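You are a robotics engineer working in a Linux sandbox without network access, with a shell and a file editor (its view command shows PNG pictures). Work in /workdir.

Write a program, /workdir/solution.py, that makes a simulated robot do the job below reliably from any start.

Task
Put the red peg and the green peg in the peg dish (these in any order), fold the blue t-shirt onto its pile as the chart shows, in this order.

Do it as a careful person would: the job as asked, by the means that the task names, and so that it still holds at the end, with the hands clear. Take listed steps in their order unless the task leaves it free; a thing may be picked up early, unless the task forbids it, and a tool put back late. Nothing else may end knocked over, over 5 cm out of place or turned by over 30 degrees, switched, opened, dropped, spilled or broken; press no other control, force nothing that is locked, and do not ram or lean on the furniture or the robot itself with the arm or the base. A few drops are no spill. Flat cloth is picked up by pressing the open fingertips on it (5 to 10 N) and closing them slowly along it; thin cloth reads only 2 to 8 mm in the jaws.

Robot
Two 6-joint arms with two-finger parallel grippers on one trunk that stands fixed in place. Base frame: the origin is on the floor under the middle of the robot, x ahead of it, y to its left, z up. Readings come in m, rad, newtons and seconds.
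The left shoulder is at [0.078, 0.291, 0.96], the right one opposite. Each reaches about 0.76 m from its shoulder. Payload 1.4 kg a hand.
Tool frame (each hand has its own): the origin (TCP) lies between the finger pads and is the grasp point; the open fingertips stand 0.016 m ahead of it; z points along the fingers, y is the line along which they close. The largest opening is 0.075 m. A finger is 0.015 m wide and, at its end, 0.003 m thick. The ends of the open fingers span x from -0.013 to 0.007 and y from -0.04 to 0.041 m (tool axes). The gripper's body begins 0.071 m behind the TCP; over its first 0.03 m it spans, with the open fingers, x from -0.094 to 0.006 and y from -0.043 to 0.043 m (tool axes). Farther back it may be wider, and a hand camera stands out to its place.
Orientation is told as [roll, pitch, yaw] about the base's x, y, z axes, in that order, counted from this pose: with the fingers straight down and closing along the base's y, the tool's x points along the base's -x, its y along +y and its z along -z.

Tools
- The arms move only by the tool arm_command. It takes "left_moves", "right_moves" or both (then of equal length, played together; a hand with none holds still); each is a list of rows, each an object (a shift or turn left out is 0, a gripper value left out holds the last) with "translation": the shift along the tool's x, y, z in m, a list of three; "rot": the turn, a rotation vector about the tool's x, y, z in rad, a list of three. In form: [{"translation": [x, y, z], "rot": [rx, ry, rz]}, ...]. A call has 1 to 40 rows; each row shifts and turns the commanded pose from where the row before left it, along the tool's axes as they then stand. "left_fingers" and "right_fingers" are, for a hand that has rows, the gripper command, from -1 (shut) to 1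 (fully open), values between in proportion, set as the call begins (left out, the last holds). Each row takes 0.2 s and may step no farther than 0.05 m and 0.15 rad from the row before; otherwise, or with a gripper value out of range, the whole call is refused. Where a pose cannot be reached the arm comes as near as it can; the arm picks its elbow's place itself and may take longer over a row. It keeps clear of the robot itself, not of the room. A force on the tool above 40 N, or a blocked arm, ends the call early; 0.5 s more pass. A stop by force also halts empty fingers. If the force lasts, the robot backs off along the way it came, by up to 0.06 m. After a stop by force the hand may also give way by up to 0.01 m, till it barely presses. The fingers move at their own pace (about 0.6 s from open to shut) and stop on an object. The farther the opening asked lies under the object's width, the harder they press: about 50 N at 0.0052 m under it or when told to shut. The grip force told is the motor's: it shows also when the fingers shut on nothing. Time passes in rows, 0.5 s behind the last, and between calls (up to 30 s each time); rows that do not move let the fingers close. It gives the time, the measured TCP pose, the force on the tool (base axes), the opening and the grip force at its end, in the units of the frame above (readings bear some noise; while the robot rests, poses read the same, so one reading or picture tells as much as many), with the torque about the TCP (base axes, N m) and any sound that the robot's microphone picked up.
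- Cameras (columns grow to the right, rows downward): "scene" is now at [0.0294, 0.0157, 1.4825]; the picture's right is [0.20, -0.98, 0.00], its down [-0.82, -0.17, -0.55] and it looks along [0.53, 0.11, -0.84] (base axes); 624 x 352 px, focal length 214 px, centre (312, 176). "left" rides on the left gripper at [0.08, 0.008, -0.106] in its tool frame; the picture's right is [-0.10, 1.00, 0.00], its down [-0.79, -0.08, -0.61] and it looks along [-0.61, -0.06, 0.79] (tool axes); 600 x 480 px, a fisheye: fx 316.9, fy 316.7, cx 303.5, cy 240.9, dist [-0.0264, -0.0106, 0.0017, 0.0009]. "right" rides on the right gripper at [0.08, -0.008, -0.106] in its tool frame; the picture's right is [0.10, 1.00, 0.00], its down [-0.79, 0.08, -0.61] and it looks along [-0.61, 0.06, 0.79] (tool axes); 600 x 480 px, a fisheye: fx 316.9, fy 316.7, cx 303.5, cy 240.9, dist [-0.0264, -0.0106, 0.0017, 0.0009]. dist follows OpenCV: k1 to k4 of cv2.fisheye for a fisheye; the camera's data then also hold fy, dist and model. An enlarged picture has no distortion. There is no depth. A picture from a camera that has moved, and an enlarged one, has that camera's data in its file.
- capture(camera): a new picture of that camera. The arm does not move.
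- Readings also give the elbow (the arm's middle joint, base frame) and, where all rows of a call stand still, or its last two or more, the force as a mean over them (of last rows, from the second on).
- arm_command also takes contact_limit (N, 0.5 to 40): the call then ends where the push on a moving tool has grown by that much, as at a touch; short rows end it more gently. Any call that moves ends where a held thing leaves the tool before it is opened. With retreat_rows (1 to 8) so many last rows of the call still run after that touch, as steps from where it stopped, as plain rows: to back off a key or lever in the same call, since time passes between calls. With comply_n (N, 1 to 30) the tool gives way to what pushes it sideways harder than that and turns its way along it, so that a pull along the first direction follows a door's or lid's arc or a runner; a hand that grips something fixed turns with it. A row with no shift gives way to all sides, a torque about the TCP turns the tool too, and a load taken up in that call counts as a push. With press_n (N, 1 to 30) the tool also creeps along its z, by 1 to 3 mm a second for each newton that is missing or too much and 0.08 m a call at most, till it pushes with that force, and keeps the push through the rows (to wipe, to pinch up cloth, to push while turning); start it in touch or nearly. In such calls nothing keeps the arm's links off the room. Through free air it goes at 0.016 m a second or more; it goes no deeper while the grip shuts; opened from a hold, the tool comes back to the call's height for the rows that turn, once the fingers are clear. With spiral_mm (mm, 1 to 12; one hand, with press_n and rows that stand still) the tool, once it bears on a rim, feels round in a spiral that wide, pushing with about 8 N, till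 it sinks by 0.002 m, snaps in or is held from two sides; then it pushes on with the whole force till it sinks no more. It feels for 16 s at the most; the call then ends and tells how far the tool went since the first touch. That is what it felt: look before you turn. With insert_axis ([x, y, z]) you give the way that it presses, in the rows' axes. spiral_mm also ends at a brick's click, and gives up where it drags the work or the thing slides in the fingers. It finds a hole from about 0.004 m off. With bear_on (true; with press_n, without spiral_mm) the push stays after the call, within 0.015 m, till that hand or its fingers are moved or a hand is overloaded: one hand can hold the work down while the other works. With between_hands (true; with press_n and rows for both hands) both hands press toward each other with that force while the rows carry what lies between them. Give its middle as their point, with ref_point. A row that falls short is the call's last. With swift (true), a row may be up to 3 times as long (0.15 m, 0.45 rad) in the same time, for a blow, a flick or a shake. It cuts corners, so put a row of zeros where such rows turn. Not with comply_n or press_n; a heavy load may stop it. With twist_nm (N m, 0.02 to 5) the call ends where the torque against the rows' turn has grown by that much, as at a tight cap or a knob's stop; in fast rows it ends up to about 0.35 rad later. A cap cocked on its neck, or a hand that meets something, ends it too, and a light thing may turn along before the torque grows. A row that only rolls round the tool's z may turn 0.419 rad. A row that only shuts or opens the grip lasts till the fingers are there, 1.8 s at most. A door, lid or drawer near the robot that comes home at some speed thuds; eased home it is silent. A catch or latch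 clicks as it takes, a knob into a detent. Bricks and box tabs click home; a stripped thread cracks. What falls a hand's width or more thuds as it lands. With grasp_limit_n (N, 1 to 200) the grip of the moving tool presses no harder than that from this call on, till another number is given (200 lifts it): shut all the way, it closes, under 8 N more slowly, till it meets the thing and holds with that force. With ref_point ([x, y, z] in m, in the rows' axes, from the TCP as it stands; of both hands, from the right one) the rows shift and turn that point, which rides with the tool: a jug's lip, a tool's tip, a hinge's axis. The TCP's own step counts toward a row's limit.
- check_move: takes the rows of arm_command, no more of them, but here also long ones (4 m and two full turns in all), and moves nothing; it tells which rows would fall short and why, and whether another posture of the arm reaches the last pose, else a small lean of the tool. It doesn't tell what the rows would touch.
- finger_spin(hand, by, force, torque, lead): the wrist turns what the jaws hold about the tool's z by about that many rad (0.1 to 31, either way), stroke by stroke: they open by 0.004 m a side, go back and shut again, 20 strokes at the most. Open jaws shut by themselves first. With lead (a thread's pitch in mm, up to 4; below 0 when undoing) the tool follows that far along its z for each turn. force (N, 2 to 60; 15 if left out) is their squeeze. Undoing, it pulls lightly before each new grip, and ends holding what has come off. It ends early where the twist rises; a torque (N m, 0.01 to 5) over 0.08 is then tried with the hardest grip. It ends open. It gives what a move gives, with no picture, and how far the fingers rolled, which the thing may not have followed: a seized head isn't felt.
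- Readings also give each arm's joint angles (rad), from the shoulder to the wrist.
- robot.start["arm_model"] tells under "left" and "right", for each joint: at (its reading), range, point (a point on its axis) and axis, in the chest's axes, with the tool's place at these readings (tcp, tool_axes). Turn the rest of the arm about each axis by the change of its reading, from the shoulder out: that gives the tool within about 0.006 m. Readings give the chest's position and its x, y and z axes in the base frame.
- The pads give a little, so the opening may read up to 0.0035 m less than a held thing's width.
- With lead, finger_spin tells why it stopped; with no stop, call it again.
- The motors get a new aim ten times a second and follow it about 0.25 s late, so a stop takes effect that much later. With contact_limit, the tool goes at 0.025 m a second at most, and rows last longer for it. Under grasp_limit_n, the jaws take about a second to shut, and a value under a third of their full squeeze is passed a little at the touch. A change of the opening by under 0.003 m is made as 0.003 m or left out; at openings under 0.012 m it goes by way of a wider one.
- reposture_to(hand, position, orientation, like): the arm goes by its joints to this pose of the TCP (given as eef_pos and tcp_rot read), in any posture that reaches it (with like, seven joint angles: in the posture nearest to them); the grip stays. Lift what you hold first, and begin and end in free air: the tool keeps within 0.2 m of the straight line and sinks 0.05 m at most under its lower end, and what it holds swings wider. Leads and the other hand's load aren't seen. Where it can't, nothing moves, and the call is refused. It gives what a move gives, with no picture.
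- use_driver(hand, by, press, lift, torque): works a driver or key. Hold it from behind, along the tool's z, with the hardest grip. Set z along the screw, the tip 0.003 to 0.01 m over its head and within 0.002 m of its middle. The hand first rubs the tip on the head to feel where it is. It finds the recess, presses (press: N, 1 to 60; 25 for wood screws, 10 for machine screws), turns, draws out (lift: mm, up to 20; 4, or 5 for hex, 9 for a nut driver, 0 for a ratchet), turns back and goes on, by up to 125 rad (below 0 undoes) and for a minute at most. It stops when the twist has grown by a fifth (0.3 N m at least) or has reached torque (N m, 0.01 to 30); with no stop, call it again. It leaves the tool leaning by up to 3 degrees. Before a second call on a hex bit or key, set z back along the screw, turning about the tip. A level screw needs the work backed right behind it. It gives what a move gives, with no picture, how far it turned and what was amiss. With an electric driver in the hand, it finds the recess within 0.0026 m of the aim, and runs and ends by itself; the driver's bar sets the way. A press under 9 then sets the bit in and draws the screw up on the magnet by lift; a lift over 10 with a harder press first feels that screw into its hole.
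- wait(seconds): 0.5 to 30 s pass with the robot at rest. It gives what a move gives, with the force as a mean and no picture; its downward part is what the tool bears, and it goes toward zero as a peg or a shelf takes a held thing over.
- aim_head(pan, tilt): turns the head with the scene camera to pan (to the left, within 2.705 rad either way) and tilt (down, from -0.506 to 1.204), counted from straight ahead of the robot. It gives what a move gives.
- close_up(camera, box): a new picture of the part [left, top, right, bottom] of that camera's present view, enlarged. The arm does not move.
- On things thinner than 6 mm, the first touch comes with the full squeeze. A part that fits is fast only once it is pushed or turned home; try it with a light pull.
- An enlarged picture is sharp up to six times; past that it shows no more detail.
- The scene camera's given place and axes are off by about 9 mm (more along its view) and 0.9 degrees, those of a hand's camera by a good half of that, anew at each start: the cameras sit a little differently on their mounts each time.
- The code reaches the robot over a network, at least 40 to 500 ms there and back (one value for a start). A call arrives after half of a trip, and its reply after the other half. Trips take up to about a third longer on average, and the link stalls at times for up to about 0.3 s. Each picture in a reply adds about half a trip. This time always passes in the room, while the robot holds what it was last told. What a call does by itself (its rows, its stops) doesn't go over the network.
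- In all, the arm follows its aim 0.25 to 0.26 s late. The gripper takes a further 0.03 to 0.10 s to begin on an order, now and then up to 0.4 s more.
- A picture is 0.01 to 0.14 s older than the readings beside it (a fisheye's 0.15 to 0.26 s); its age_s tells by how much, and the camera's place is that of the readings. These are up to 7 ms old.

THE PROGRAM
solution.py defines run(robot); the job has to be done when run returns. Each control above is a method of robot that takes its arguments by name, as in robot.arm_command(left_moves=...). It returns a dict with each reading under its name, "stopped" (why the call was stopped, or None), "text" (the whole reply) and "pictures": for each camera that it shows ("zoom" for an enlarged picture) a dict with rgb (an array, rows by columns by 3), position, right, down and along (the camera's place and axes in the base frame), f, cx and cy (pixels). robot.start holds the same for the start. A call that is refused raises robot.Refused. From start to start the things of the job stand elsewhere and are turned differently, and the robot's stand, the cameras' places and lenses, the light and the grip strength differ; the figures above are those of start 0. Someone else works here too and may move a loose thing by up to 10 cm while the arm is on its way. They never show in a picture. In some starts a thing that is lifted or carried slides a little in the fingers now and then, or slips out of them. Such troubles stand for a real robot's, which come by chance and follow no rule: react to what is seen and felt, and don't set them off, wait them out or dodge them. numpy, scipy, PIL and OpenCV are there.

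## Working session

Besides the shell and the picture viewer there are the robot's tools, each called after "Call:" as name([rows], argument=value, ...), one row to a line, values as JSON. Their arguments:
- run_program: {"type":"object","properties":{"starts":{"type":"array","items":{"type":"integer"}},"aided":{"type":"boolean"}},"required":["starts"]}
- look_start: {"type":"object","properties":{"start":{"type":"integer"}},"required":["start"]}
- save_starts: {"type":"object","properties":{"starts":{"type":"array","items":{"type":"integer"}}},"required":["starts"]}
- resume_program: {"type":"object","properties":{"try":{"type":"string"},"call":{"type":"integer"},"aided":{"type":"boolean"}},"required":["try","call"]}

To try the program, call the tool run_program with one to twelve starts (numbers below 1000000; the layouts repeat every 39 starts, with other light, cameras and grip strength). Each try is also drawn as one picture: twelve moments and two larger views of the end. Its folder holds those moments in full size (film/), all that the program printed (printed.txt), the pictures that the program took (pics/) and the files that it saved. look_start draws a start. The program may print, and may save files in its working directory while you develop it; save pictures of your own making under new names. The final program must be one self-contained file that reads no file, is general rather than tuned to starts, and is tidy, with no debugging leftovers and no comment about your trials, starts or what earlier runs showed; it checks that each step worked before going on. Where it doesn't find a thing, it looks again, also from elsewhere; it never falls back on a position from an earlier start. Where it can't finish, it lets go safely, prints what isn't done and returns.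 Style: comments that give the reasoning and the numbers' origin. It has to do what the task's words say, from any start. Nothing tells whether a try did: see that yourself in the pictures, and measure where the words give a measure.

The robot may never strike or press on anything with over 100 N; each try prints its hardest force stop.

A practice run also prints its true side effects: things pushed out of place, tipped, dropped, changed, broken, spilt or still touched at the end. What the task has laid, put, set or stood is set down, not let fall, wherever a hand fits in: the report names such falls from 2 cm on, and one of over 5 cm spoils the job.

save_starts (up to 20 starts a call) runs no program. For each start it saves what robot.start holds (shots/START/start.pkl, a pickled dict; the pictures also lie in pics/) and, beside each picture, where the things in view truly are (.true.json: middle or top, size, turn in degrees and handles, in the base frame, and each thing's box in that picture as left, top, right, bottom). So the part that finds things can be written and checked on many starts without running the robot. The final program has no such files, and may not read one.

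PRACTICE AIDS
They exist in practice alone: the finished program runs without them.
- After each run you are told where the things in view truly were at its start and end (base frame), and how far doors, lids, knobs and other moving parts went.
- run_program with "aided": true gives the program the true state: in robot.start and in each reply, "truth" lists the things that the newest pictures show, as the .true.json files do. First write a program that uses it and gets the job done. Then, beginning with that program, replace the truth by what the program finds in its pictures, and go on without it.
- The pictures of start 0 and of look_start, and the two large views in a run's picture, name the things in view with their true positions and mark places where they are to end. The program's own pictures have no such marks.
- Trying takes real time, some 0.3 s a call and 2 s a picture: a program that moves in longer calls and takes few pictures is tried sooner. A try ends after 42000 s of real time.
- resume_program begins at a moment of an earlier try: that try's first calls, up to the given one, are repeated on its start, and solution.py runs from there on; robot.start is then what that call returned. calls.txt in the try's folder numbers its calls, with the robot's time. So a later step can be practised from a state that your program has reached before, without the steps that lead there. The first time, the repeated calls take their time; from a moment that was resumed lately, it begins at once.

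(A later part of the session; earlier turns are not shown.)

```bash
cd /workdir; cat sim/cloth.py sim/draw.py sim/kern.src
```

```text
import numpy as np, cv2, os, sys
from scipy.spatial import Delaunay
sys.path.insert(0, os.path.dirname(__file__)); import jit
HM = 0.0135
K = jit.build(open(os.path.dirname(os.path.abspath(__file__)) + '/kern.src').read(), HMESH=HM)
PAT = dict(H=(0.155, 0.0), A=(0.155, 0.28), L=(0.18, 0.262), S=(0.225, 0.345), P=(0.14, 0.40), N=(0.055, 0.43))
def seg(P):
    out = []
    for a, b in zip(P[:-1], P[1:]):
        a, b = np.array(a), np.array(b); n = max(1, round(np.linalg.norm(b - a) / HM)); out += [a + (b - a) * k / n for k in range(n)]
    return out + [np.array(P[-1])]
def mesh():
    p = PAT; mir = lambda L: [q * [-1, 1] for q in L]
    s1, s2 = seg([p['H'], p['A'], p['L']]), seg([p['S'], p['P'], p['N']])
    seam = s1 + s2 + mir(s1) + mir(s2); UV = list(seam); T = []; lay = []; side = [0] * len(seam); H = []
    for k, dip in enumerate((0.05, 0.018)):
        a = np.linspace(0, np.pi, 13 if k == 0 else 10)[1:-1]
        neck = list(np.stack([p['N'][0] * np.cos(a), p['N'][1] - dip * np.sin(a)], 1)); cuff = seg([p['L'], p['S']])[1:-1]; hem = seg([np.array(p['H']) * [-1, 1], p['H']])[1:-1]
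        ring = np.array(s1 + cuff + s2 + neck + mir(s1 + cuff + s2)[::-1] + hem); r = (ring * 1000).astype('f')
        g = np.array([((i + 0.5 * (j % 2)) * HM, j * HM * 0.866) for i in range(-60, 60) for j in range(-60, 60)]); an = (0.0, np.pi / 2)[k]
        g = g @ np.array([[np.cos(an), np.sin(an)], [-np.sin(an), np.cos(an)]]) + [0, 0.2]
        g = [q for q in g if cv2.pointPolygonTest(r, tuple(q * 1000), True) > HM * 550]
        own = cuff + mir(cuff) + neck + hem + g; ids = np.r_[np.arange(len(seam)), len(UV) + np.arange(len(own))]; UV += own; side += [1 - 2 * k] * len(own)
        for it in range(6):
            Q = np.array(UV)[ids]; t = Delaunay(Q).simplices
            ar = (lambda u, w: u[:, 0] * w[:, 1] - u[:, 1] * w[:, 0])(Q[t[:, 1]] - Q[t[:, 0]], Q[t[:, 2]] - Q[t[:, 0]])
            t = t[np.array([cv2.pointPolygonTest(r, tuple(Q[u].mean(0) * 1000), True) > 0.5 for u in t]) & (abs(ar) > 1e-6)]
            if it < 5:
                S = np.zeros_like(Q); c = np.zeros(len(Q))
                for j in range(3): np.add.at(S, t[:, j], Q[t].mean(1)); np.add.at(c, t[:, j], 1)
                for j in range(len(Q) - len(g), len(Q)): UV[ids[j]] = S[j] / c[j]
        t = ids[t]; t = t if k == 0 else t[:, ::-1]; T += list(t); lay += [k] * len(t); D = {}
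        for u in t:
            for j in range(3): D[u[j], u[(j + 1) % 3]] = u[(j + 2) % 3]
        H += [(a, b, c, D[b, a]) for (a, b), c in D.items() if a < b and (b, a) in D]
    T = np.array(T, 'i'); E = np.unique(np.sort(np.r_[T[:, :2], T[:, 1:], T[:, ::2]], 1), axis=0)
    E = E[np.random.default_rng(0).permutation(len(E))]
    return np.array(UV), T, np.ascontiguousarray(E, 'i'), np.array(H, 'i'), np.array(side), np.array(lay)
UV, T, E, H, SIDE, LAY = mesh()
def clusters(P):
    def split(ix):
        if len(ix) <= 16: return [np.r_[ix, np.repeat(ix[:1], 16 - len(ix))]]
        o = ix[np.argsort(P[ix, np.argmax(np.ptp(P[ix], axis=0))], kind='stable')]; h = (len(ix) + 15) // 16 // 2 * 16
        return split(o[:h]) + split(o[h:])
    return np.concatenate(split(np.arange(len(P)))).astype('i')
_P = np.c_[UV, (SIDE > 0) * 0.1]; VC = clusters(_P); _c = clusters(np.c_[UV[E].mean(1), (SIDE[E].max(1) > 0) * 0.1]); EC = E[_c].copy()
EO = np.full((len(E), 2), -1, 'i'); _ix = {tuple(e): k for k, e in enumerate(E)}
for _t in T:
    for _j in range(3): _k = _ix[tuple(sorted((_t[_j], _t[(_j + 1) % 3])))]; EO[_k, int(EO[_k, 0] >= 0)] = _t[(_j + 2) % 3]
EO = EO[_c].copy()
KEY = {k + s: int(np.argmin(np.linalg.norm(UV - np.array(q) * [m, 1], axis=1))) for k, q in PAT.items() for s, m in (('1', -1), ('2', 1))}
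def v4(a): a = np.atleast_2d(a); o = np.zeros((len(a), 4), 'f'); o[:, :a.shape[1]] = a; return o
class Cloth:
    icm = 15.0; due = 0; loose = False; th = 0.0018; mu = 0.5; mut = 0.5; Lb = 0.011; yld = 0.35; air = 0.7; ks = 150.0; rho = 0.16
    def __init__(s, **kw):
        s.__dict__.update(kw); n = s.n = len(UV)
        s.x = v4(np.c_[UV, SIDE * s.th * 0.55]); s.v = np.zeros_like(s.x); s.xo = s.v.copy(); s.acc = s.v.copy()
        s.L0 = np.linalg.norm(UV[E[:, 0]] - UV[E[:, 1]], axis=1).astype('f'); s.rest = np.zeros(len(H), 'f')
        s.mass = s.rho * HM * HM * 0.866; s.cap = 120000
        s.P = np.zeros(len(VC) * 4, 'f'); s.Q = np.zeros(len(EC) * 8, 'f'); s.pb = np.full(96 * 16, 99, 'f'); s.qb = np.full(96 * 64, 99, 'f')
        s.ci = np.zeros(4 * s.cap, 'i'); s.cw = np.zeros((s.cap, 4), 'f'); s.cn = s.cw.copy(); s.boxes([((0.5, 0, 0.72), (3, 3, 0.04), 0)]); s.grips = {}; s.deep = np.zeros(s.cap, 'i'); s.uv = v4(np.c_[UV, SIDE]); s.vn = s.v.copy(); s.hk = np.zeros(1 << 19, 'i'); s.hv = np.zeros((1 << 19, 4), 'f'); s.tick = s.cnt = 0; s.mark = np.zeros(n, 'i'); s.G = s.v.copy()
    def boxes(s, B):
        r = 0.006
        s.box = np.array([q for c, z, a in B for q in ([*c, r + 0.001], [*(np.array(z) / 2 - r), 0], [np.cos(a), np.sin(a), 0, 0])], 'f'); s.push = np.zeros((len(B), 4), 'f')
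    def place(s, xy, ang, down=True, z=0.7425):
        m = -1 if down else 1; c, n = np.cos(ang - np.pi / 2), np.sin(ang - np.pi / 2)
        s.x[:, :2] = (UV * [m, 1] - [0, 0.215]) @ np.array([[c, n], [-n, c]]) + xy; s.x[:, 2] = z + m * SIDE * s.th * 0.55; s.v[:] = 0; s.rest[:] = 0
    def hits(s, xy):
        """(triangle, weights, z) of every layer over a point of the table, lowest first."""
        X = s.x[T][:, :, :3].astype(float); a, b, c = X[:, 0], X[:, 1], X[:, 2]; cr = lambda u, w: u[:, 0] * w[:, 1] - u[:, 1] * w[:, 0]
        A = cr(b - a, c - a); A = np.where(abs(A) < 1e-9, 1e-9, A); p = xy[:2] - a[:, :2]; wb = cr(p, c - a) / A; wc = cr(b - a, p) / A; wa = 1 - wb - wc
        return sorted([(k, np.array([wa[k], wb[k], wc[k]]), wa[k] * a[k, 2] + wb[k] * b[k, 2] + wc[k] * c[k, 2]) for k in np.flatnonzero((wa >= 0) & (wb >= 0) & (wc >= 0))], key=lambda h: h[2])
    def step(s, ai=None, aw=None, a0=None, a1=None):
        """10 ms"""
        if ai is None: ai = np.zeros(3, 'i'); aw = a0 = a1 = np.zeros((0, 4), 'f')
        kb = s.rho * 9.81 * s.Lb**3 * 1.155; dt = 0.01 / 12; al = 1 / (2 + s.mass / (s.ks * dt * dt))
        for k in range(3):
            s.due -= 1
            if s.due <= 0:
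                s.vmax = K.fastest(s.n, s.v); s.due = int(np.clip(0.9 / (s.vmax + 0.05), 1, 4)); s.tick += 1
                s.m = K.detect(s.x, s.v, len(T), T, len(VC) // 16, VC, len(EC) // 16, EC, s.th, s.due * 0.004, s.P, s.Q, s.pb, s.qb, s.ci, s.cw, s.cn, s.cap)
                if s.tick % (2 if s.cnt else 12) == 0: s.cnt = K.tangles(s.n, s.x, len(T), T, len(EC) // 16, EC, EO, s.Q, s.qb, s.mark, s.G)
                K.normals(s.n, s.x, len(T), T, s.vn); s.flips = K.sides(s.m, s.ci, s.cw, s.cn, s.x, s.uv, s.vn, s.hk, s.hv, s.tick, s.th, s.deep)
                if s.cnt and s.loose: s.m = K.drop(s.m, s.ci, s.cw, s.cn, s.mark, s.deep)
            K.forces(s.n, s.x, s.v, s.acc, len(H), H, s.rest, kb, s.yld, kb * 0.003, len(T), T, s.air, s.mass)
            if s.cnt: s.acc += s.G * s.icm
            K.substeps(4, dt, s.n, s.x, s.v, s.xo, s.acc, len(E), E, s.L0, al, s.m, s.ci, s.cw, s.cn, s.th, s.mu, len(aw), ai, aw, a0 + (a1 - a0) * np.float32(k / 3), a0 + (a1 - a0) * np.float32((k + 1) / 3), len(s.box) // 3, s.box, s.push, s.mut, s.deep)
    def settle(s, t):
        for _ in range(round(t * 100)): s.step()
    def carry(s, ids, way, times):
        """simple test drive: vertices ids follow the waypoints"""
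        ai = np.repeat(np.array(ids, 'i'), 3); aw = v4([[1, 0, 0, 1]] * len(ids)); p = s.x[ids].copy()
        for q, t in zip(way, times):
            q = v4(q); n = round(t * 100)
            for k in range(n): s.step(ai, aw, p + (q - p) * np.float32(k / n), p + (q - p) * np.float32((k + 1) / n))
            p = q
import numpy as np, cv2, sys
sys.path.insert(0, '/workdir/src')
from cloth import *
import cloth
def proj(c, P):
    d = P - c['position']; x, y, z = d @ c['right'], d @ c['down'], d @ c['along']
    if c.get('model') == 'fisheye':
        r = np.hypot(x, y) + 1e-12; t = np.arctan2(r, z); k = c['dist']; td = t * (1 + k[0] * t**2 + k[1] * t**4 + k[2] * t**6 + k[3] * t**8)
        return v4(np.c_[c['cx'] + c['f'] * td * x / r, c['cy'] + c['fy'] * td * y / r, np.where(t < 1.5, np.linalg.norm(d, axis=1), -1)])
    zz = np.maximum(z, 1e-3)
    return v4(np.c_[c['cx'] + c['f'] * x / zz, c['cy'] + c['f'] * y / zz, z])
def texture():
    t = np.zeros((2, 460, 500, 3), np.uint8); t[:] = (62, 112, 178); px = lambda x, y: (int(250 + x * 1000), int(y * 1000))
    cv2.circle(t[0], px(0, 0.33), 22, (235, 205, 70), -1)
    for a in np.arange(12) * np.pi / 6: cv2.line(t[0], px(.028 * np.cos(a), .33 + .028 * np.sin(a)), px(.04 * np.cos(a), .33 + .04 * np.sin(a)), (225, 200, 90), 2)
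    for k in range(3):
        x = np.linspace(-.07, .07, 30); cv2.polylines(t[0], [np.array([px(u, .232 + .016 * k + .008 * np.sin(u * 50 + 2 * k)) for u in x])], False, (215, 215, 220), 5)
    for k, dip in enumerate((50, 18)):
        cv2.line(t[k], px(-.2, .016), px(.2, .016), (50, 92, 150), 2); cv2.ellipse(t[k], px(0, .43), (61, dip + 6), 0, 0, 360, (50, 92, 152), 13)
    return t
TEX = texture(); LIGHT = np.array([-0.3, 0.25, 0.92])
class Canvas:
    def __init__(s, c, W, H):
        s.c, s.W, s.H = c, W, H; s.z = np.full(W * H, 9, 'f'); s.o = np.zeros((W * H, 4), 'f'); s.id = np.zeros(W * H, 'i')
    def add(s, P, Tr, col, base=2): K.raster(len(Tr), np.ascontiguousarray(Tr, 'i'), proj(s.c, P), v4(col), s.W, s.H, s.z, s.o, s.id, base)
    def cloth(s, X):
        X = X[:, :3].astype(float)
        for k in (0, 1):
            t = T[LAY == k]; n = np.cross(X[t[:, 1]] - X[t[:, 0]], X[t[:, 2]] - X[t[:, 0]]); N = np.zeros_like(X)
            for j in range(3): np.add.at(N, t[:, j], n)
            N /= np.linalg.norm(N, axis=1, keepdims=True) + 1e-12; N *= np.sign(np.sum(N * (s.c['position'] - X), 1))[:, None]
            s.add(X, t, np.c_[UV, 0.55 + 0.5 * np.clip(N @ LIGHT, -0.3, 1)], 10 + 2 * k)
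    def box(s, c, size, R, col, step=0.03, base=2):
        for k in range(3):
            i, j = (k + 1) % 3, (k + 2) % 3; a, b = (np.linspace(-size[u] / 2, size[u] / 2, int(size[u] / step) + 2) for u in (i, j)); A, B = (g.ravel() for g in np.meshgrid(a, b, indexing='ij'))
            ix = np.arange(len(A)).reshape(len(a), len(b)); q = ix[:-1, :-1].ravel(); m = len(b); Tr = np.r_[np.c_[q, q + 1, q + m], np.c_[q + 1, q + m + 1, q + m]]
            for g in (-1, 1):
                o = c + R[:, k] * g * size[k] / 2
                if (s.c['position'] - o) @ R[:, k] * g <= 0: continue
                P = o + A[:, None] * R[:, i] + B[:, None] * R[:, j]; sh = 0.62 + 0.4 * max(LIGHT @ R[:, k] * g, -0.2)
                if base == 10: s.add(P, Tr, np.c_[-(P - c) @ R[:, 0], 0.32 + (P - c) @ R[:, 1], np.full(len(P), sh)], 10)
                else: s.add(P, Tr, np.tile(np.array(col) * sh, (len(P), 1)))
    def image(s):
        o = s.o[:, :3].copy(); o[s.id == 0] = (150, 145, 130); m = s.id >= 10; u = s.o[m]
        o[m] = TEX[(s.id[m] - 10) // 2, np.clip(u[:, 1] * 1000, 0, 459).astype(int), np.clip(250 + u[:, 0] * 1000, 0, 499).astype(int)] * u[:, 2:3]
        z = s.z.reshape(s.H, s.W); r = s.c['f'] / 200; ao = np.clip((z - cv2.erode(z, np.ones((3, 3)))) * 60 - 0.15, 0, 1) ; ao = cv2.GaussianBlur(ao, (0, 0), max(0.7, r * 0.4))
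        return np.clip(o.reshape(s.H, s.W, 3) * (1 - 0.8 * ao[..., None]), 0, 255).astype(np.uint8)
def look(pos, at, f, W, H):
    a = np.array(at, float) - pos; a /= np.linalg.norm(a); r = np.cross(a, [0.01, 0, 1.0]); r /= np.linalg.norm(r)
    return dict(position=np.array(pos, float), along=a, right=r, down=np.cross(a, r), f=f, cx=W / 2, cy=H / 2)
def quick(cl, pos=(0.03, 0, 1.48), at=(0.45, 0, 0.8), f=420, W=360, H=300):
    c = Canvas(look(pos, at, f, W, H), W, H)
    for k in range(len(cl.box) // 3):
        C, S, U = cl.box[3 * k:3 * k + 3, :3]; c.box(C.astype(float), np.minimum(2 * (S + 0.006), 1.5), np.array([U, [-U[1], U[0], 0], [0, 0, 1]]).T, (222, 186, 130) if k == 0 else (140, 150, 140), 0.1)
    c.cloth(cl.x); return c.image()[..., ::-1]
def _len(a: vec) -> float:
    return sqrt(dot(a, a))
def _clamp(a: float, lo: float, hi: float) -> float:
    return min(max(a, lo), hi)
def _bary(p: vec, a: vec, b: vec, c: vec) -> vec:
    ab = b - a; ac = c - a; ap = p - a
    d1 = dot(ab, ap); d2 = dot(ac, ap)
    if d1 <= 0 and d2 <= 0: return vec(1, 0, 0, 0)
    bp = p - b; d3 = dot(ab, bp); d4 = dot(ac, bp)
    if d3 >= 0 and d4 <= d3: return vec(0, 1, 0, 0)
    vc = d1 * d4 - d3 * d2
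    if vc <= 0 and d1 >= 0 and d3 <= 0:
        v = d1 / (d1 - d3)
        return vec(1 - v, v, 0, 0)
    cp = p - c; d5 = dot(ab, cp); d6 = dot(ac, cp)
    if d6 >= 0 and d5 <= d6: return vec(0, 0, 1, 0)
    vb = d5 * d2 - d1 * d6
    if vb <= 0 and d2 >= 0 and d6 <= 0:
        v = d2 / (d2 - d6)
        return vec(1 - v, 0, v, 0)
    va = d3 * d6 - d5 * d4
    if va <= 0 and d4 - d3 >= 0 and d5 - d6 >= 0:
        v = (d4 - d3) / (d4 - d3 + d5 - d6)
        return vec(0, 1 - v, v, 0)
    k = 1 / (va + vb + vc + 1e-30)
    return vec(va * k, vb * k, vc * k, 1)
def _near(bb: F, o: int, lo: vec, hi: vec) -> int:
    return (wl(bb, o) < hi.x) & (wl(bb, o + 16) < hi.y) & (wl(bb, o + 32) < hi.z) & (wl(bb, o + 48) > lo.x) & (wl(bb, o + 64) > lo.y) & (wl(bb, o + 80) > lo.z)
def _put(bb: F, g: int, lo: vec, hi: vec):
    o = (g >> 4) * 96 + (g & 15)
    bb[o] = lo.x; bb[o+16] = lo.y; bb[o+32] = lo.z; bb[o+48] = hi.x; bb[o+64] = hi.y; bb[o+80] = hi.z
def detect(x: V, v: V, nt: int, T: I, nv: int, VC: I, ne: int, EC: I, th: float, dt: float, P: F, Q: F, pb: F, qb: F, ci: I, cw: V, cn: V, cap: int) -> int:
    m = 0; m0 = th + 0.0007
    for g in range(nv):
        lo = vec(9, 9, 9); hi = -lo
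        for l in range(16):
            i = VC[16*g+l]; o = g * 64 + l; p = x[i]
            P[o] = p.x; P[o+16] = p.y; P[o+32] = p.z; P[o+48] = i
            lo = min(lo, p); hi = max(hi, p)
        _put(pb, g, lo, hi)
    for g in range(ne):
        lo = vec(9, 9, 9); hi = -lo
        for l in range(16):
            a = EC[32*g+2*l]; b = EC[32*g+2*l+1]; o = g * 128 + l; p = x[a]; d = x[b] - p
            Q[o] = p.x; Q[o+16] = p.y; Q[o+32] = p.z; Q[o+48] = d.x; Q[o+64] = d.y; Q[o+80] = d.z; Q[o+96] = a; Q[o+112] = b
            lo = min(lo, min(p, p + d)); hi = max(hi, max(p, p + d))
        _put(qb, g, lo, hi)
    for t in range(nt):
        a = T[3*t]; b = T[3*t+1]; c = T[3*t+2]
        xa = x[a]; xb = x[b]; xc = x[c]
        N = cross(xb - xa, xc - xa); N = N / (_len(N) + 1e-12)
        e1 = cross(xb - xa, N); e1 = e1 / (_len(e1) + 1e-12); e2 = cross(xc - xb, N); e2 = e2 / (_len(e2) + 1e-12); e3 = cross(xa - xc, N); e3 = e3 / (_len(e3) + 1e-12)
        vt = (v[a] + v[b] + v[c]) * 0.3333; sp = 0.5 * _len(vt); pad = m0 + 0.001 + 2.5 * sp * dt
        lo = min(min(xa, xb), xc) - pad; hi = max(max(xa, xb), xc) + pad
        for G in range((nv + 15) >> 4):
            gm = _near(pb, G * 96, lo, hi)
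            while gm != 0:
                g = G * 16 + ctz(gm); gm = gm & (gm - 1); o = g * 64
                X = wl(P, o) - xa.x; Y = wl(P, o+16) - xa.y; Z = wl(P, o+32) - xa.z; J = wl(P, o+48); D = X * N.x + Y * N.y + Z * N.z
                k = (D * D < pad * pad) & (X * e1.x + Y * e1.y + Z * e1.z < pad) & (X * e3.x + Y * e3.y + Z * e3.z < pad) & (X * e2.x + Y * e2.y + Z * e2.z < pad + dot(xb - xa, e2)) & (J != a) & (J != b) & (J != c)
                while k != 0:
                    i = VC[16 * g + ctz(k)]; k = k & (k - 1); xp = x[i]
                    w = _bary(xp, xa, xb, xc)
                    d = xp - xa * w.x - xb * w.y - xc * w.z; L = _len(d)
                    if L > m0 + (_len(v[i] - vt) + sp) * dt or m >= cap or L < 1e-7: continue
                    ci[4*m] = i; ci[4*m+1] = a; ci[4*m+2] = b; ci[4*m+3] = c
                    cw[m] = vec(1, -w.x, -w.y, -w.z); cn[m] = d / L; m += 1
    for e in range(ne * 16):
        a = EC[2*e]; b = EC[2*e+1]; xa = x[a]; d1 = x[b] - xa; A = dot(d1, d1); sp = 0.5 * _len(v[a]); pad = m0 + 0.001 + 2.5 * sp * dt
        lo = min(xa, x[b]) - pad; hi = max(xa, x[b]) + pad
        for G in range(e >> 8, (ne + 15) >> 4):
            gm = _near(qb, G * 96, lo, hi)
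            while gm != 0:
                g = G * 16 + ctz(gm); gm = gm & (gm - 1); o = g * 128
                if g < e >> 4: continue
                X = xa.x - wl(Q, o); Y = xa.y - wl(Q, o+16); Z = xa.z - wl(Q, o+32); DX = wl(Q, o+48); DY = wl(Q, o+64); DZ = wl(Q, o+80); J = wl(Q, o+96); J2 = wl(Q, o+112)
                WB = DX * d1.x + DY * d1.y + DZ * d1.z; WC = DX * DX + DY * DY + DZ * DZ; WD = X * d1.x + Y * d1.y + Z * d1.z; WE = X * DX + Y * DY + Z * DZ; WN = WC * A - WB * WB
                WS = WB * WE - WC * WD; WT = WE * A - WB * WD
                k = (WS > 0.0) & (WS < WN) & (WT > 0.0) & (WT < WN) & (WN > WC * (0.002 * A)) & (J != a) & (J != b) & (J2 != a) & (J2 != b) & ((X * X + Y * Y + Z * Z - pad * pad) * WN + WS * WD - WT * WE < 0.0)
                while k != 0:
                    f = 16 * g + ctz(k); k = k & (k - 1)
                    if f <= e: continue
                    c = EC[2*f]; h = EC[2*f+1]; d2 = x[h] - x[c]; r = xa - x[c]
                    Bb = dot(d1, d2); Cc = dot(d2, d2); Dd = dot(d1, r); Ee = dot(d2, r); den = 1 / (A * Cc - Bb * Bb)
                    s = _clamp((Bb * Ee - Cc * Dd) * den, 0.0001, 1.0); tt = (A * Ee - Bb * Dd) * den
                    d = r + d1 * s - d2 * tt; L = _len(d)
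                    if L > m0 + (_len(v[a] + v[b] - v[c] - v[h]) * 0.5 + sp) * dt or m >= cap or L < 1e-7: continue
                    ci[4*m] = a; ci[4*m+1] = b; ci[4*m+2] = c; ci[4*m+3] = h
                    cw[m] = vec(1 - s, s, tt - 1, -tt); cn[m] = d / L; m += 1
    return m
def forces(n: int, x: V, v: V, acc: V, nh: int, H: I, rest: F, kb: float, yld: float, damp: float, nt: int, T: I, air: float, mass: float):
    for i in range(n): acc[i] = vec(0, 0, -9.81 * mass)
    for h in range(nh):
        a = H[4*h]; b = H[4*h+1]; c = H[4*h+2]; d = H[4*h+3]
        e = x[b] - x[a]; p = x[c] - x[a]; q = x[d] - x[a]
        n1 = cross(e, p); n2 = cross(q, e); ee = dot(e, e); L = sqrt(ee)
        th = atan2(dot(cross(n1, n2), e) / L, dot(n1, n2))
        lim = 0.15 * HMESH * HMESH * HMESH * HMESH
        g1 = n1 * (-L / max(dot(n1, n1), lim)); g2 = n2 * (-L / max(dot(n2, n2), lim))
        s = dot(p, e) / ee; t = dot(q, e) / ee
        ga = g1 * (s - 1) + g2 * (t - 1); gb = g1 * (-s) - g2 * t
        r = _clamp(rest[h], th - 0.15, th + 0.15); rest[h] = r
        M = -kb * (th + yld * (th - r) / 0.15) - damp * (dot(ga, v[a]) + dot(gb, v[b]) + dot(g1, v[c]) + dot(g2, v[d]))
        acc[a] += ga * M; acc[b] += gb * M; acc[c] += g1 * M; acc[d] += g2 * M
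    for k in range(nt):
        a = T[3*k]; b = T[3*k+1]; c = T[3*k+2]
        N = cross(x[b] - x[a], x[c] - x[a]); A = _len(N) + 1e-12; N = N / A
        u = dot(v[a] + v[b] + v[c], N) / 3
        f = N * (-air * A / 6 * u * (0.6 + abs(u)))
        acc[a] += f; acc[b] += f; acc[c] += f
    for i in range(n): acc[i] = acc[i] / mass
def substeps(ns: int, dt: float, n: int, x: V, v: V, xo: V, acc: V, ne: int, E: I, L0: F, al: float, m: int, ci: I, cw: V, cn: V, th: float, mu: float,
             na: int, ai: I, aw: V, a0: V, a1: V, nb: int, box: V, push: V, mut: float, deep: I):
    for it in range(ns):
        for i in range(n):
            xo[i] = x[i]; x[i] += (v[i] + acc[i] * dt) * dt
        for e in range(ne):
            a = E[2*e]; b = E[2*e+1]; d = x[b] - x[a]
            d = d * ((1 - L0[e] / (_len(d) + 1e-9)) * al)
            x[a] += d; x[b] -= d
        f = (it + 1.0) / ns; nd = 0
        for k in range(na):
            a = ai[3*k]; b = ai[3*k+1]; c = ai[3*k+2]; w = aw[k]
            d = (a0[k] * (1 - f) + a1[k] * f - x[a] * w.x - x[b] * w.y - x[c] * w.z) * (w.w / dot(w, w))
            x[a] += d * w.x; x[b] += d * w.y; x[c] += d * w.z
        for k in range(m):
            a = ci[4*k]; b = ci[4*k+1]; c = ci[4*k+2]; g = ci[4*k+3]; w = cw[k]; N = cn[k]
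            d = x[a] * w.x + x[b] * w.y + x[c] * w.z + x[g] * w.w
            pen = th - dot(d, N)
            if pen <= 0: continue
            if pen > 0.15 * th:
                deep[nd] = k; nd += 1
            d = d - (xo[a] * w.x + xo[b] * w.y + xo[c] * w.z + xo[g] * w.w)
            dn = dot(d, N)
            pen = min(pen, max(-dn, 0.0) + 0.1 * pen + max(pen - 0.3 * th, 0.0) * 0.6 + 0.00001)
            d = d - N * dn
            d = (N * pen - d * min(1.0, mu * pen / (_len(d) + 1e-12))) / (dot(w, w) + w.w * w.w)
            x[a] += d * w.x; x[b] += d * w.y; x[c] += d * w.z; x[g] += d * w.w
        for k in range(nb):
            C = box[3*k]; S = box[3*k+1]; U = box[3*k+2]; W = vec(-U.y, U.x, 0)
            for i in range(n):
                r = x[i] - C
                if r.z > S.z + C.w: continue
                q = vec(dot(r, U), dot(r, W), r.z)
                d = q - min(max(q, -S), S); L = _len(d)
                if L >= C.w: continue
                if L < 1e-6:
                    N = vec(0, 0, 1); pen = 0.0002
                else:
                    N = (U * d.x + W * d.y + vec(0, 0, d.z)) / L; pen = min(C.w - L, 0.001)
                d = x[i] - xo[i]; d = d - N * dot(d, N)
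                d = N * pen - d * min(1.0, mut * pen / (_len(d) + 1e-12))
                x[i] += d; push[k] -= d
        for z in range(2):
          for u2 in range(nd):
            k = deep[u2]
            a = ci[4*k]; b = ci[4*k+1]; c = ci[4*k+2]; g = ci[4*k+3]; w = cw[k]; N = cn[k]
            pen = 0.7 * th - dot(x[a] * w.x + x[b] * w.y + x[c] * w.z + x[g] * w.w, N)
            if pen <= 0: continue
            d = N * (min(pen, 0.0005) / (dot(w, w) + w.w * w.w))
            x[a] += d * w.x; x[b] += d * w.y; x[c] += d * w.z; x[g] += d * w.w
        for i in range(n):
            u = (x[i] - xo[i]) / dt
            v[i] = u * min(0.9995, 3.0 / (_len(u) + 1e-9))
def raster(nt: int, T: I, s: V, col: V, W: int, Hh: int, zb: F, out: V, idb: I, base: int):
    for t in range(nt):
        ia = T[3*t]; ib = T[3*t+1]; ic = T[3*t+2]; a = s[ia]; b = s[ib]; c = s[ic]
        lo = min(min(a, b), c); hi = max(max(a, b), c)
        if lo.z < 0.005 or hi.x < 0 or hi.y < 0 or lo.x > W or lo.y > Hh: continue
        A = (b.x - a.x) * (c.y - a.y) - (b.y - a.y) * (c.x - a.x)
        if abs(A) < 1e-9: continue
        for y in range(int(max(lo.y, 0.0)), int(min(hi.y + 1, float(Hh)))):
            for x in range(int(max(lo.x, 0.0)), int(min(hi.x + 1, float(W)))):
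                wb = ((x - a.x) * (c.y - a.y) - (y - a.y) * (c.x - a.x)) / A
                wc = ((b.x - a.x) * (y - a.y) - (b.y - a.y) * (x - a.x)) / A
                wa = 1 - wb - wc
                if wa < -1e-4 or wb < -1e-4 or wc < -1e-4: continue
                wa = wa / a.z; wb = wb / b.z; wc = wc / c.z; z = 1 / (wa + wb + wc)
                k = y * W + x
                if z < zb[k]:
                    zb[k] = z; out[k] = (col[ia] * wa + col[ib] * wb + col[ic] * wc) * z; idb[k] = base + (1 if A > 0 else 0)
def tangles(n: int, x: V, nt: int, T: I, ne: int, E: I, EO: I, Q: F, qb: F, mark: I, G: V) -> int:
    cnt = 0
    for i in range(n):
        mark[i] = 0; G[i] = vec(0)
    for t in range(nt):
        a = T[3*t]; b = T[3*t+1]; c = T[3*t+2]; xa = x[a]; ab = x[b] - xa; ac = x[c] - xa
        N = cross(ab, ac); A = _len(N) + 1e-12; N = N / A; lo = min(min(xa, x[b]), x[c]); hi = max(max(xa, x[b]), x[c])
        for GG in range((ne + 15) >> 4):
          gm = _near(qb, GG * 96, lo, hi)
          while gm != 0:
            gi = GG * 16 + ctz(gm); gm = gm & (gm - 1); u = gi * 128
            D = (wl(Q, u) - xa.x) * N.x + (wl(Q, u+16) - xa.y) * N.y + (wl(Q, u+32) - xa.z) * N.z
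            k = D * (D + wl(Q, u+48) * N.x + wl(Q, u+64) * N.y + wl(Q, u+80) * N.z) < 0.0
            while k != 0:
                e = gi * 16 + ctz(k); k = k & (k - 1); p = E[2*e]; r = E[2*e+1]
                d0 = dot(x[p] - xa, N); d1 = dot(x[r] - xa, N)
                if d0 * d1 >= 0 or p == a or p == b or p == c or r == a or r == b or r == c: continue
                s = d0 / (d0 - d1); ev = x[r] - x[p]; h = x[p] + ev * s - xa
                wb = dot(cross(h, ac), N) / A; wc = dot(cross(ab, h), N) / A
                if wb < 0 or wc < 0 or wb + wc > 1: continue
                cnt += 1; mark[a] = 1; mark[b] = 1; mark[c] = 1; mark[p] = 1; mark[r] = 1
                g = vec(0)
                for z in range(2):
                    o = EO[2*e+z]
                    if o < 0: continue
                    M = cross(ev, x[o] - x[p]); Rr = cross(N, M); Rr = Rr / (_len(Rr) + 1e-12)
                    if dot(Rr, cross(M, ev)) < 0: Rr = -Rr
                    g += Rr - N * (dot(ev, Rr) / (d1 - d0))
                g = g / sqrt(dot(g, g) + 0.3)
                G[p] += g * (1 - s); G[r] += g * s; G[a] -= g * (1 - wb - wc); G[b] -= g * wb; G[c] -= g * wc
    return cnt
def drop(m: int, ci: I, cw: V, cn: V, mark: I, keep: I) -> int:
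    o = 0
    for k in range(m):
        a = mark[ci[4*k]]; b = mark[ci[4*k+1]]; c = mark[ci[4*k+2]]; d = mark[ci[4*k+3]]
        if cw[k].y > 0: bad = a + b > 0 and c + d > 0
        else: bad = a > 0 and b + c + d > 0
        if bad and keep[k] == 0: continue
        for j in range(4): ci[4*o+j] = ci[4*k+j]
        cw[o] = cw[k]; cn[o] = cn[k]; o += 1
    return o

def sides(m: int, ci: I, cw: V, cn: V, x: V, uv: V, vn: V, hk: I, hv: V, tick: int, th: float, keep: I) -> int:
    flips = 0
    for k in range(m):
        a = ci[4*k]; b = ci[4*k+1]; c = ci[4*k+2]; g = ci[4*k+3]; w = cw[k]; N = cn[k]
        key = ((a * 2053 + b) * 2063 + c) * 2069 + g; h = ((key * 1640531527) >> 13) & 524287
        ee = w.y > 0; keep[k] = 0
        if ee or (w.y < 0 and w.z < 0 and w.w < 0):
            ua = uv[a] * w.x + (uv[b] * w.y if ee else vec(0)); ub = ua - (uv[a] * w.x + uv[b] * w.y + uv[c] * w.z + uv[g] * w.w)
            na = vn[a] * w.x + (vn[b] * w.y if ee else vec(0)); nb = na - (vn[a] * w.x + vn[b] * w.y + vn[c] * w.z + vn[g] * w.w)
            du = ua - ub; o = hv[h]
            if ua.z * ub.z < -0.3 and du.x * du.x + du.y * du.y < 0.0005 and dot(na, nb) < -0.6 and abs(dot(na, N)) > 0.7:
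                if dot(na, N) < 0:
                    N = -N; flips += 1
                keep[k] = 1
            elif hk[h] == key and o.w == tick - 1 and dot(o, N) < -0.6:
                N = -N; flips += 1
        cn[k] = N; hk[h] = key; hv[h] = vec(N.x, N.y, N.z, tick)
    return flips
def normals(n: int, x: V, nt: int, T: I, vn: V):
    for i in range(n): vn[i] = vec(0)
    for t in range(nt):
        a = T[3*t]; b = T[3*t+1]; c = T[3*t+2]; N = cross(x[b] - x[a], x[c] - x[a])
        vn[a] += N; vn[b] += N; vn[c] += N
    for i in range(n): vn[i] = vn[i] / (_len(vn[i]) + 1e-12)

def fastest(n: int, v: V) -> float:
    m = 0.0
    for i in range(n): m = max(m, dot(v[i], v[i]))
    return sqrt(m)
```

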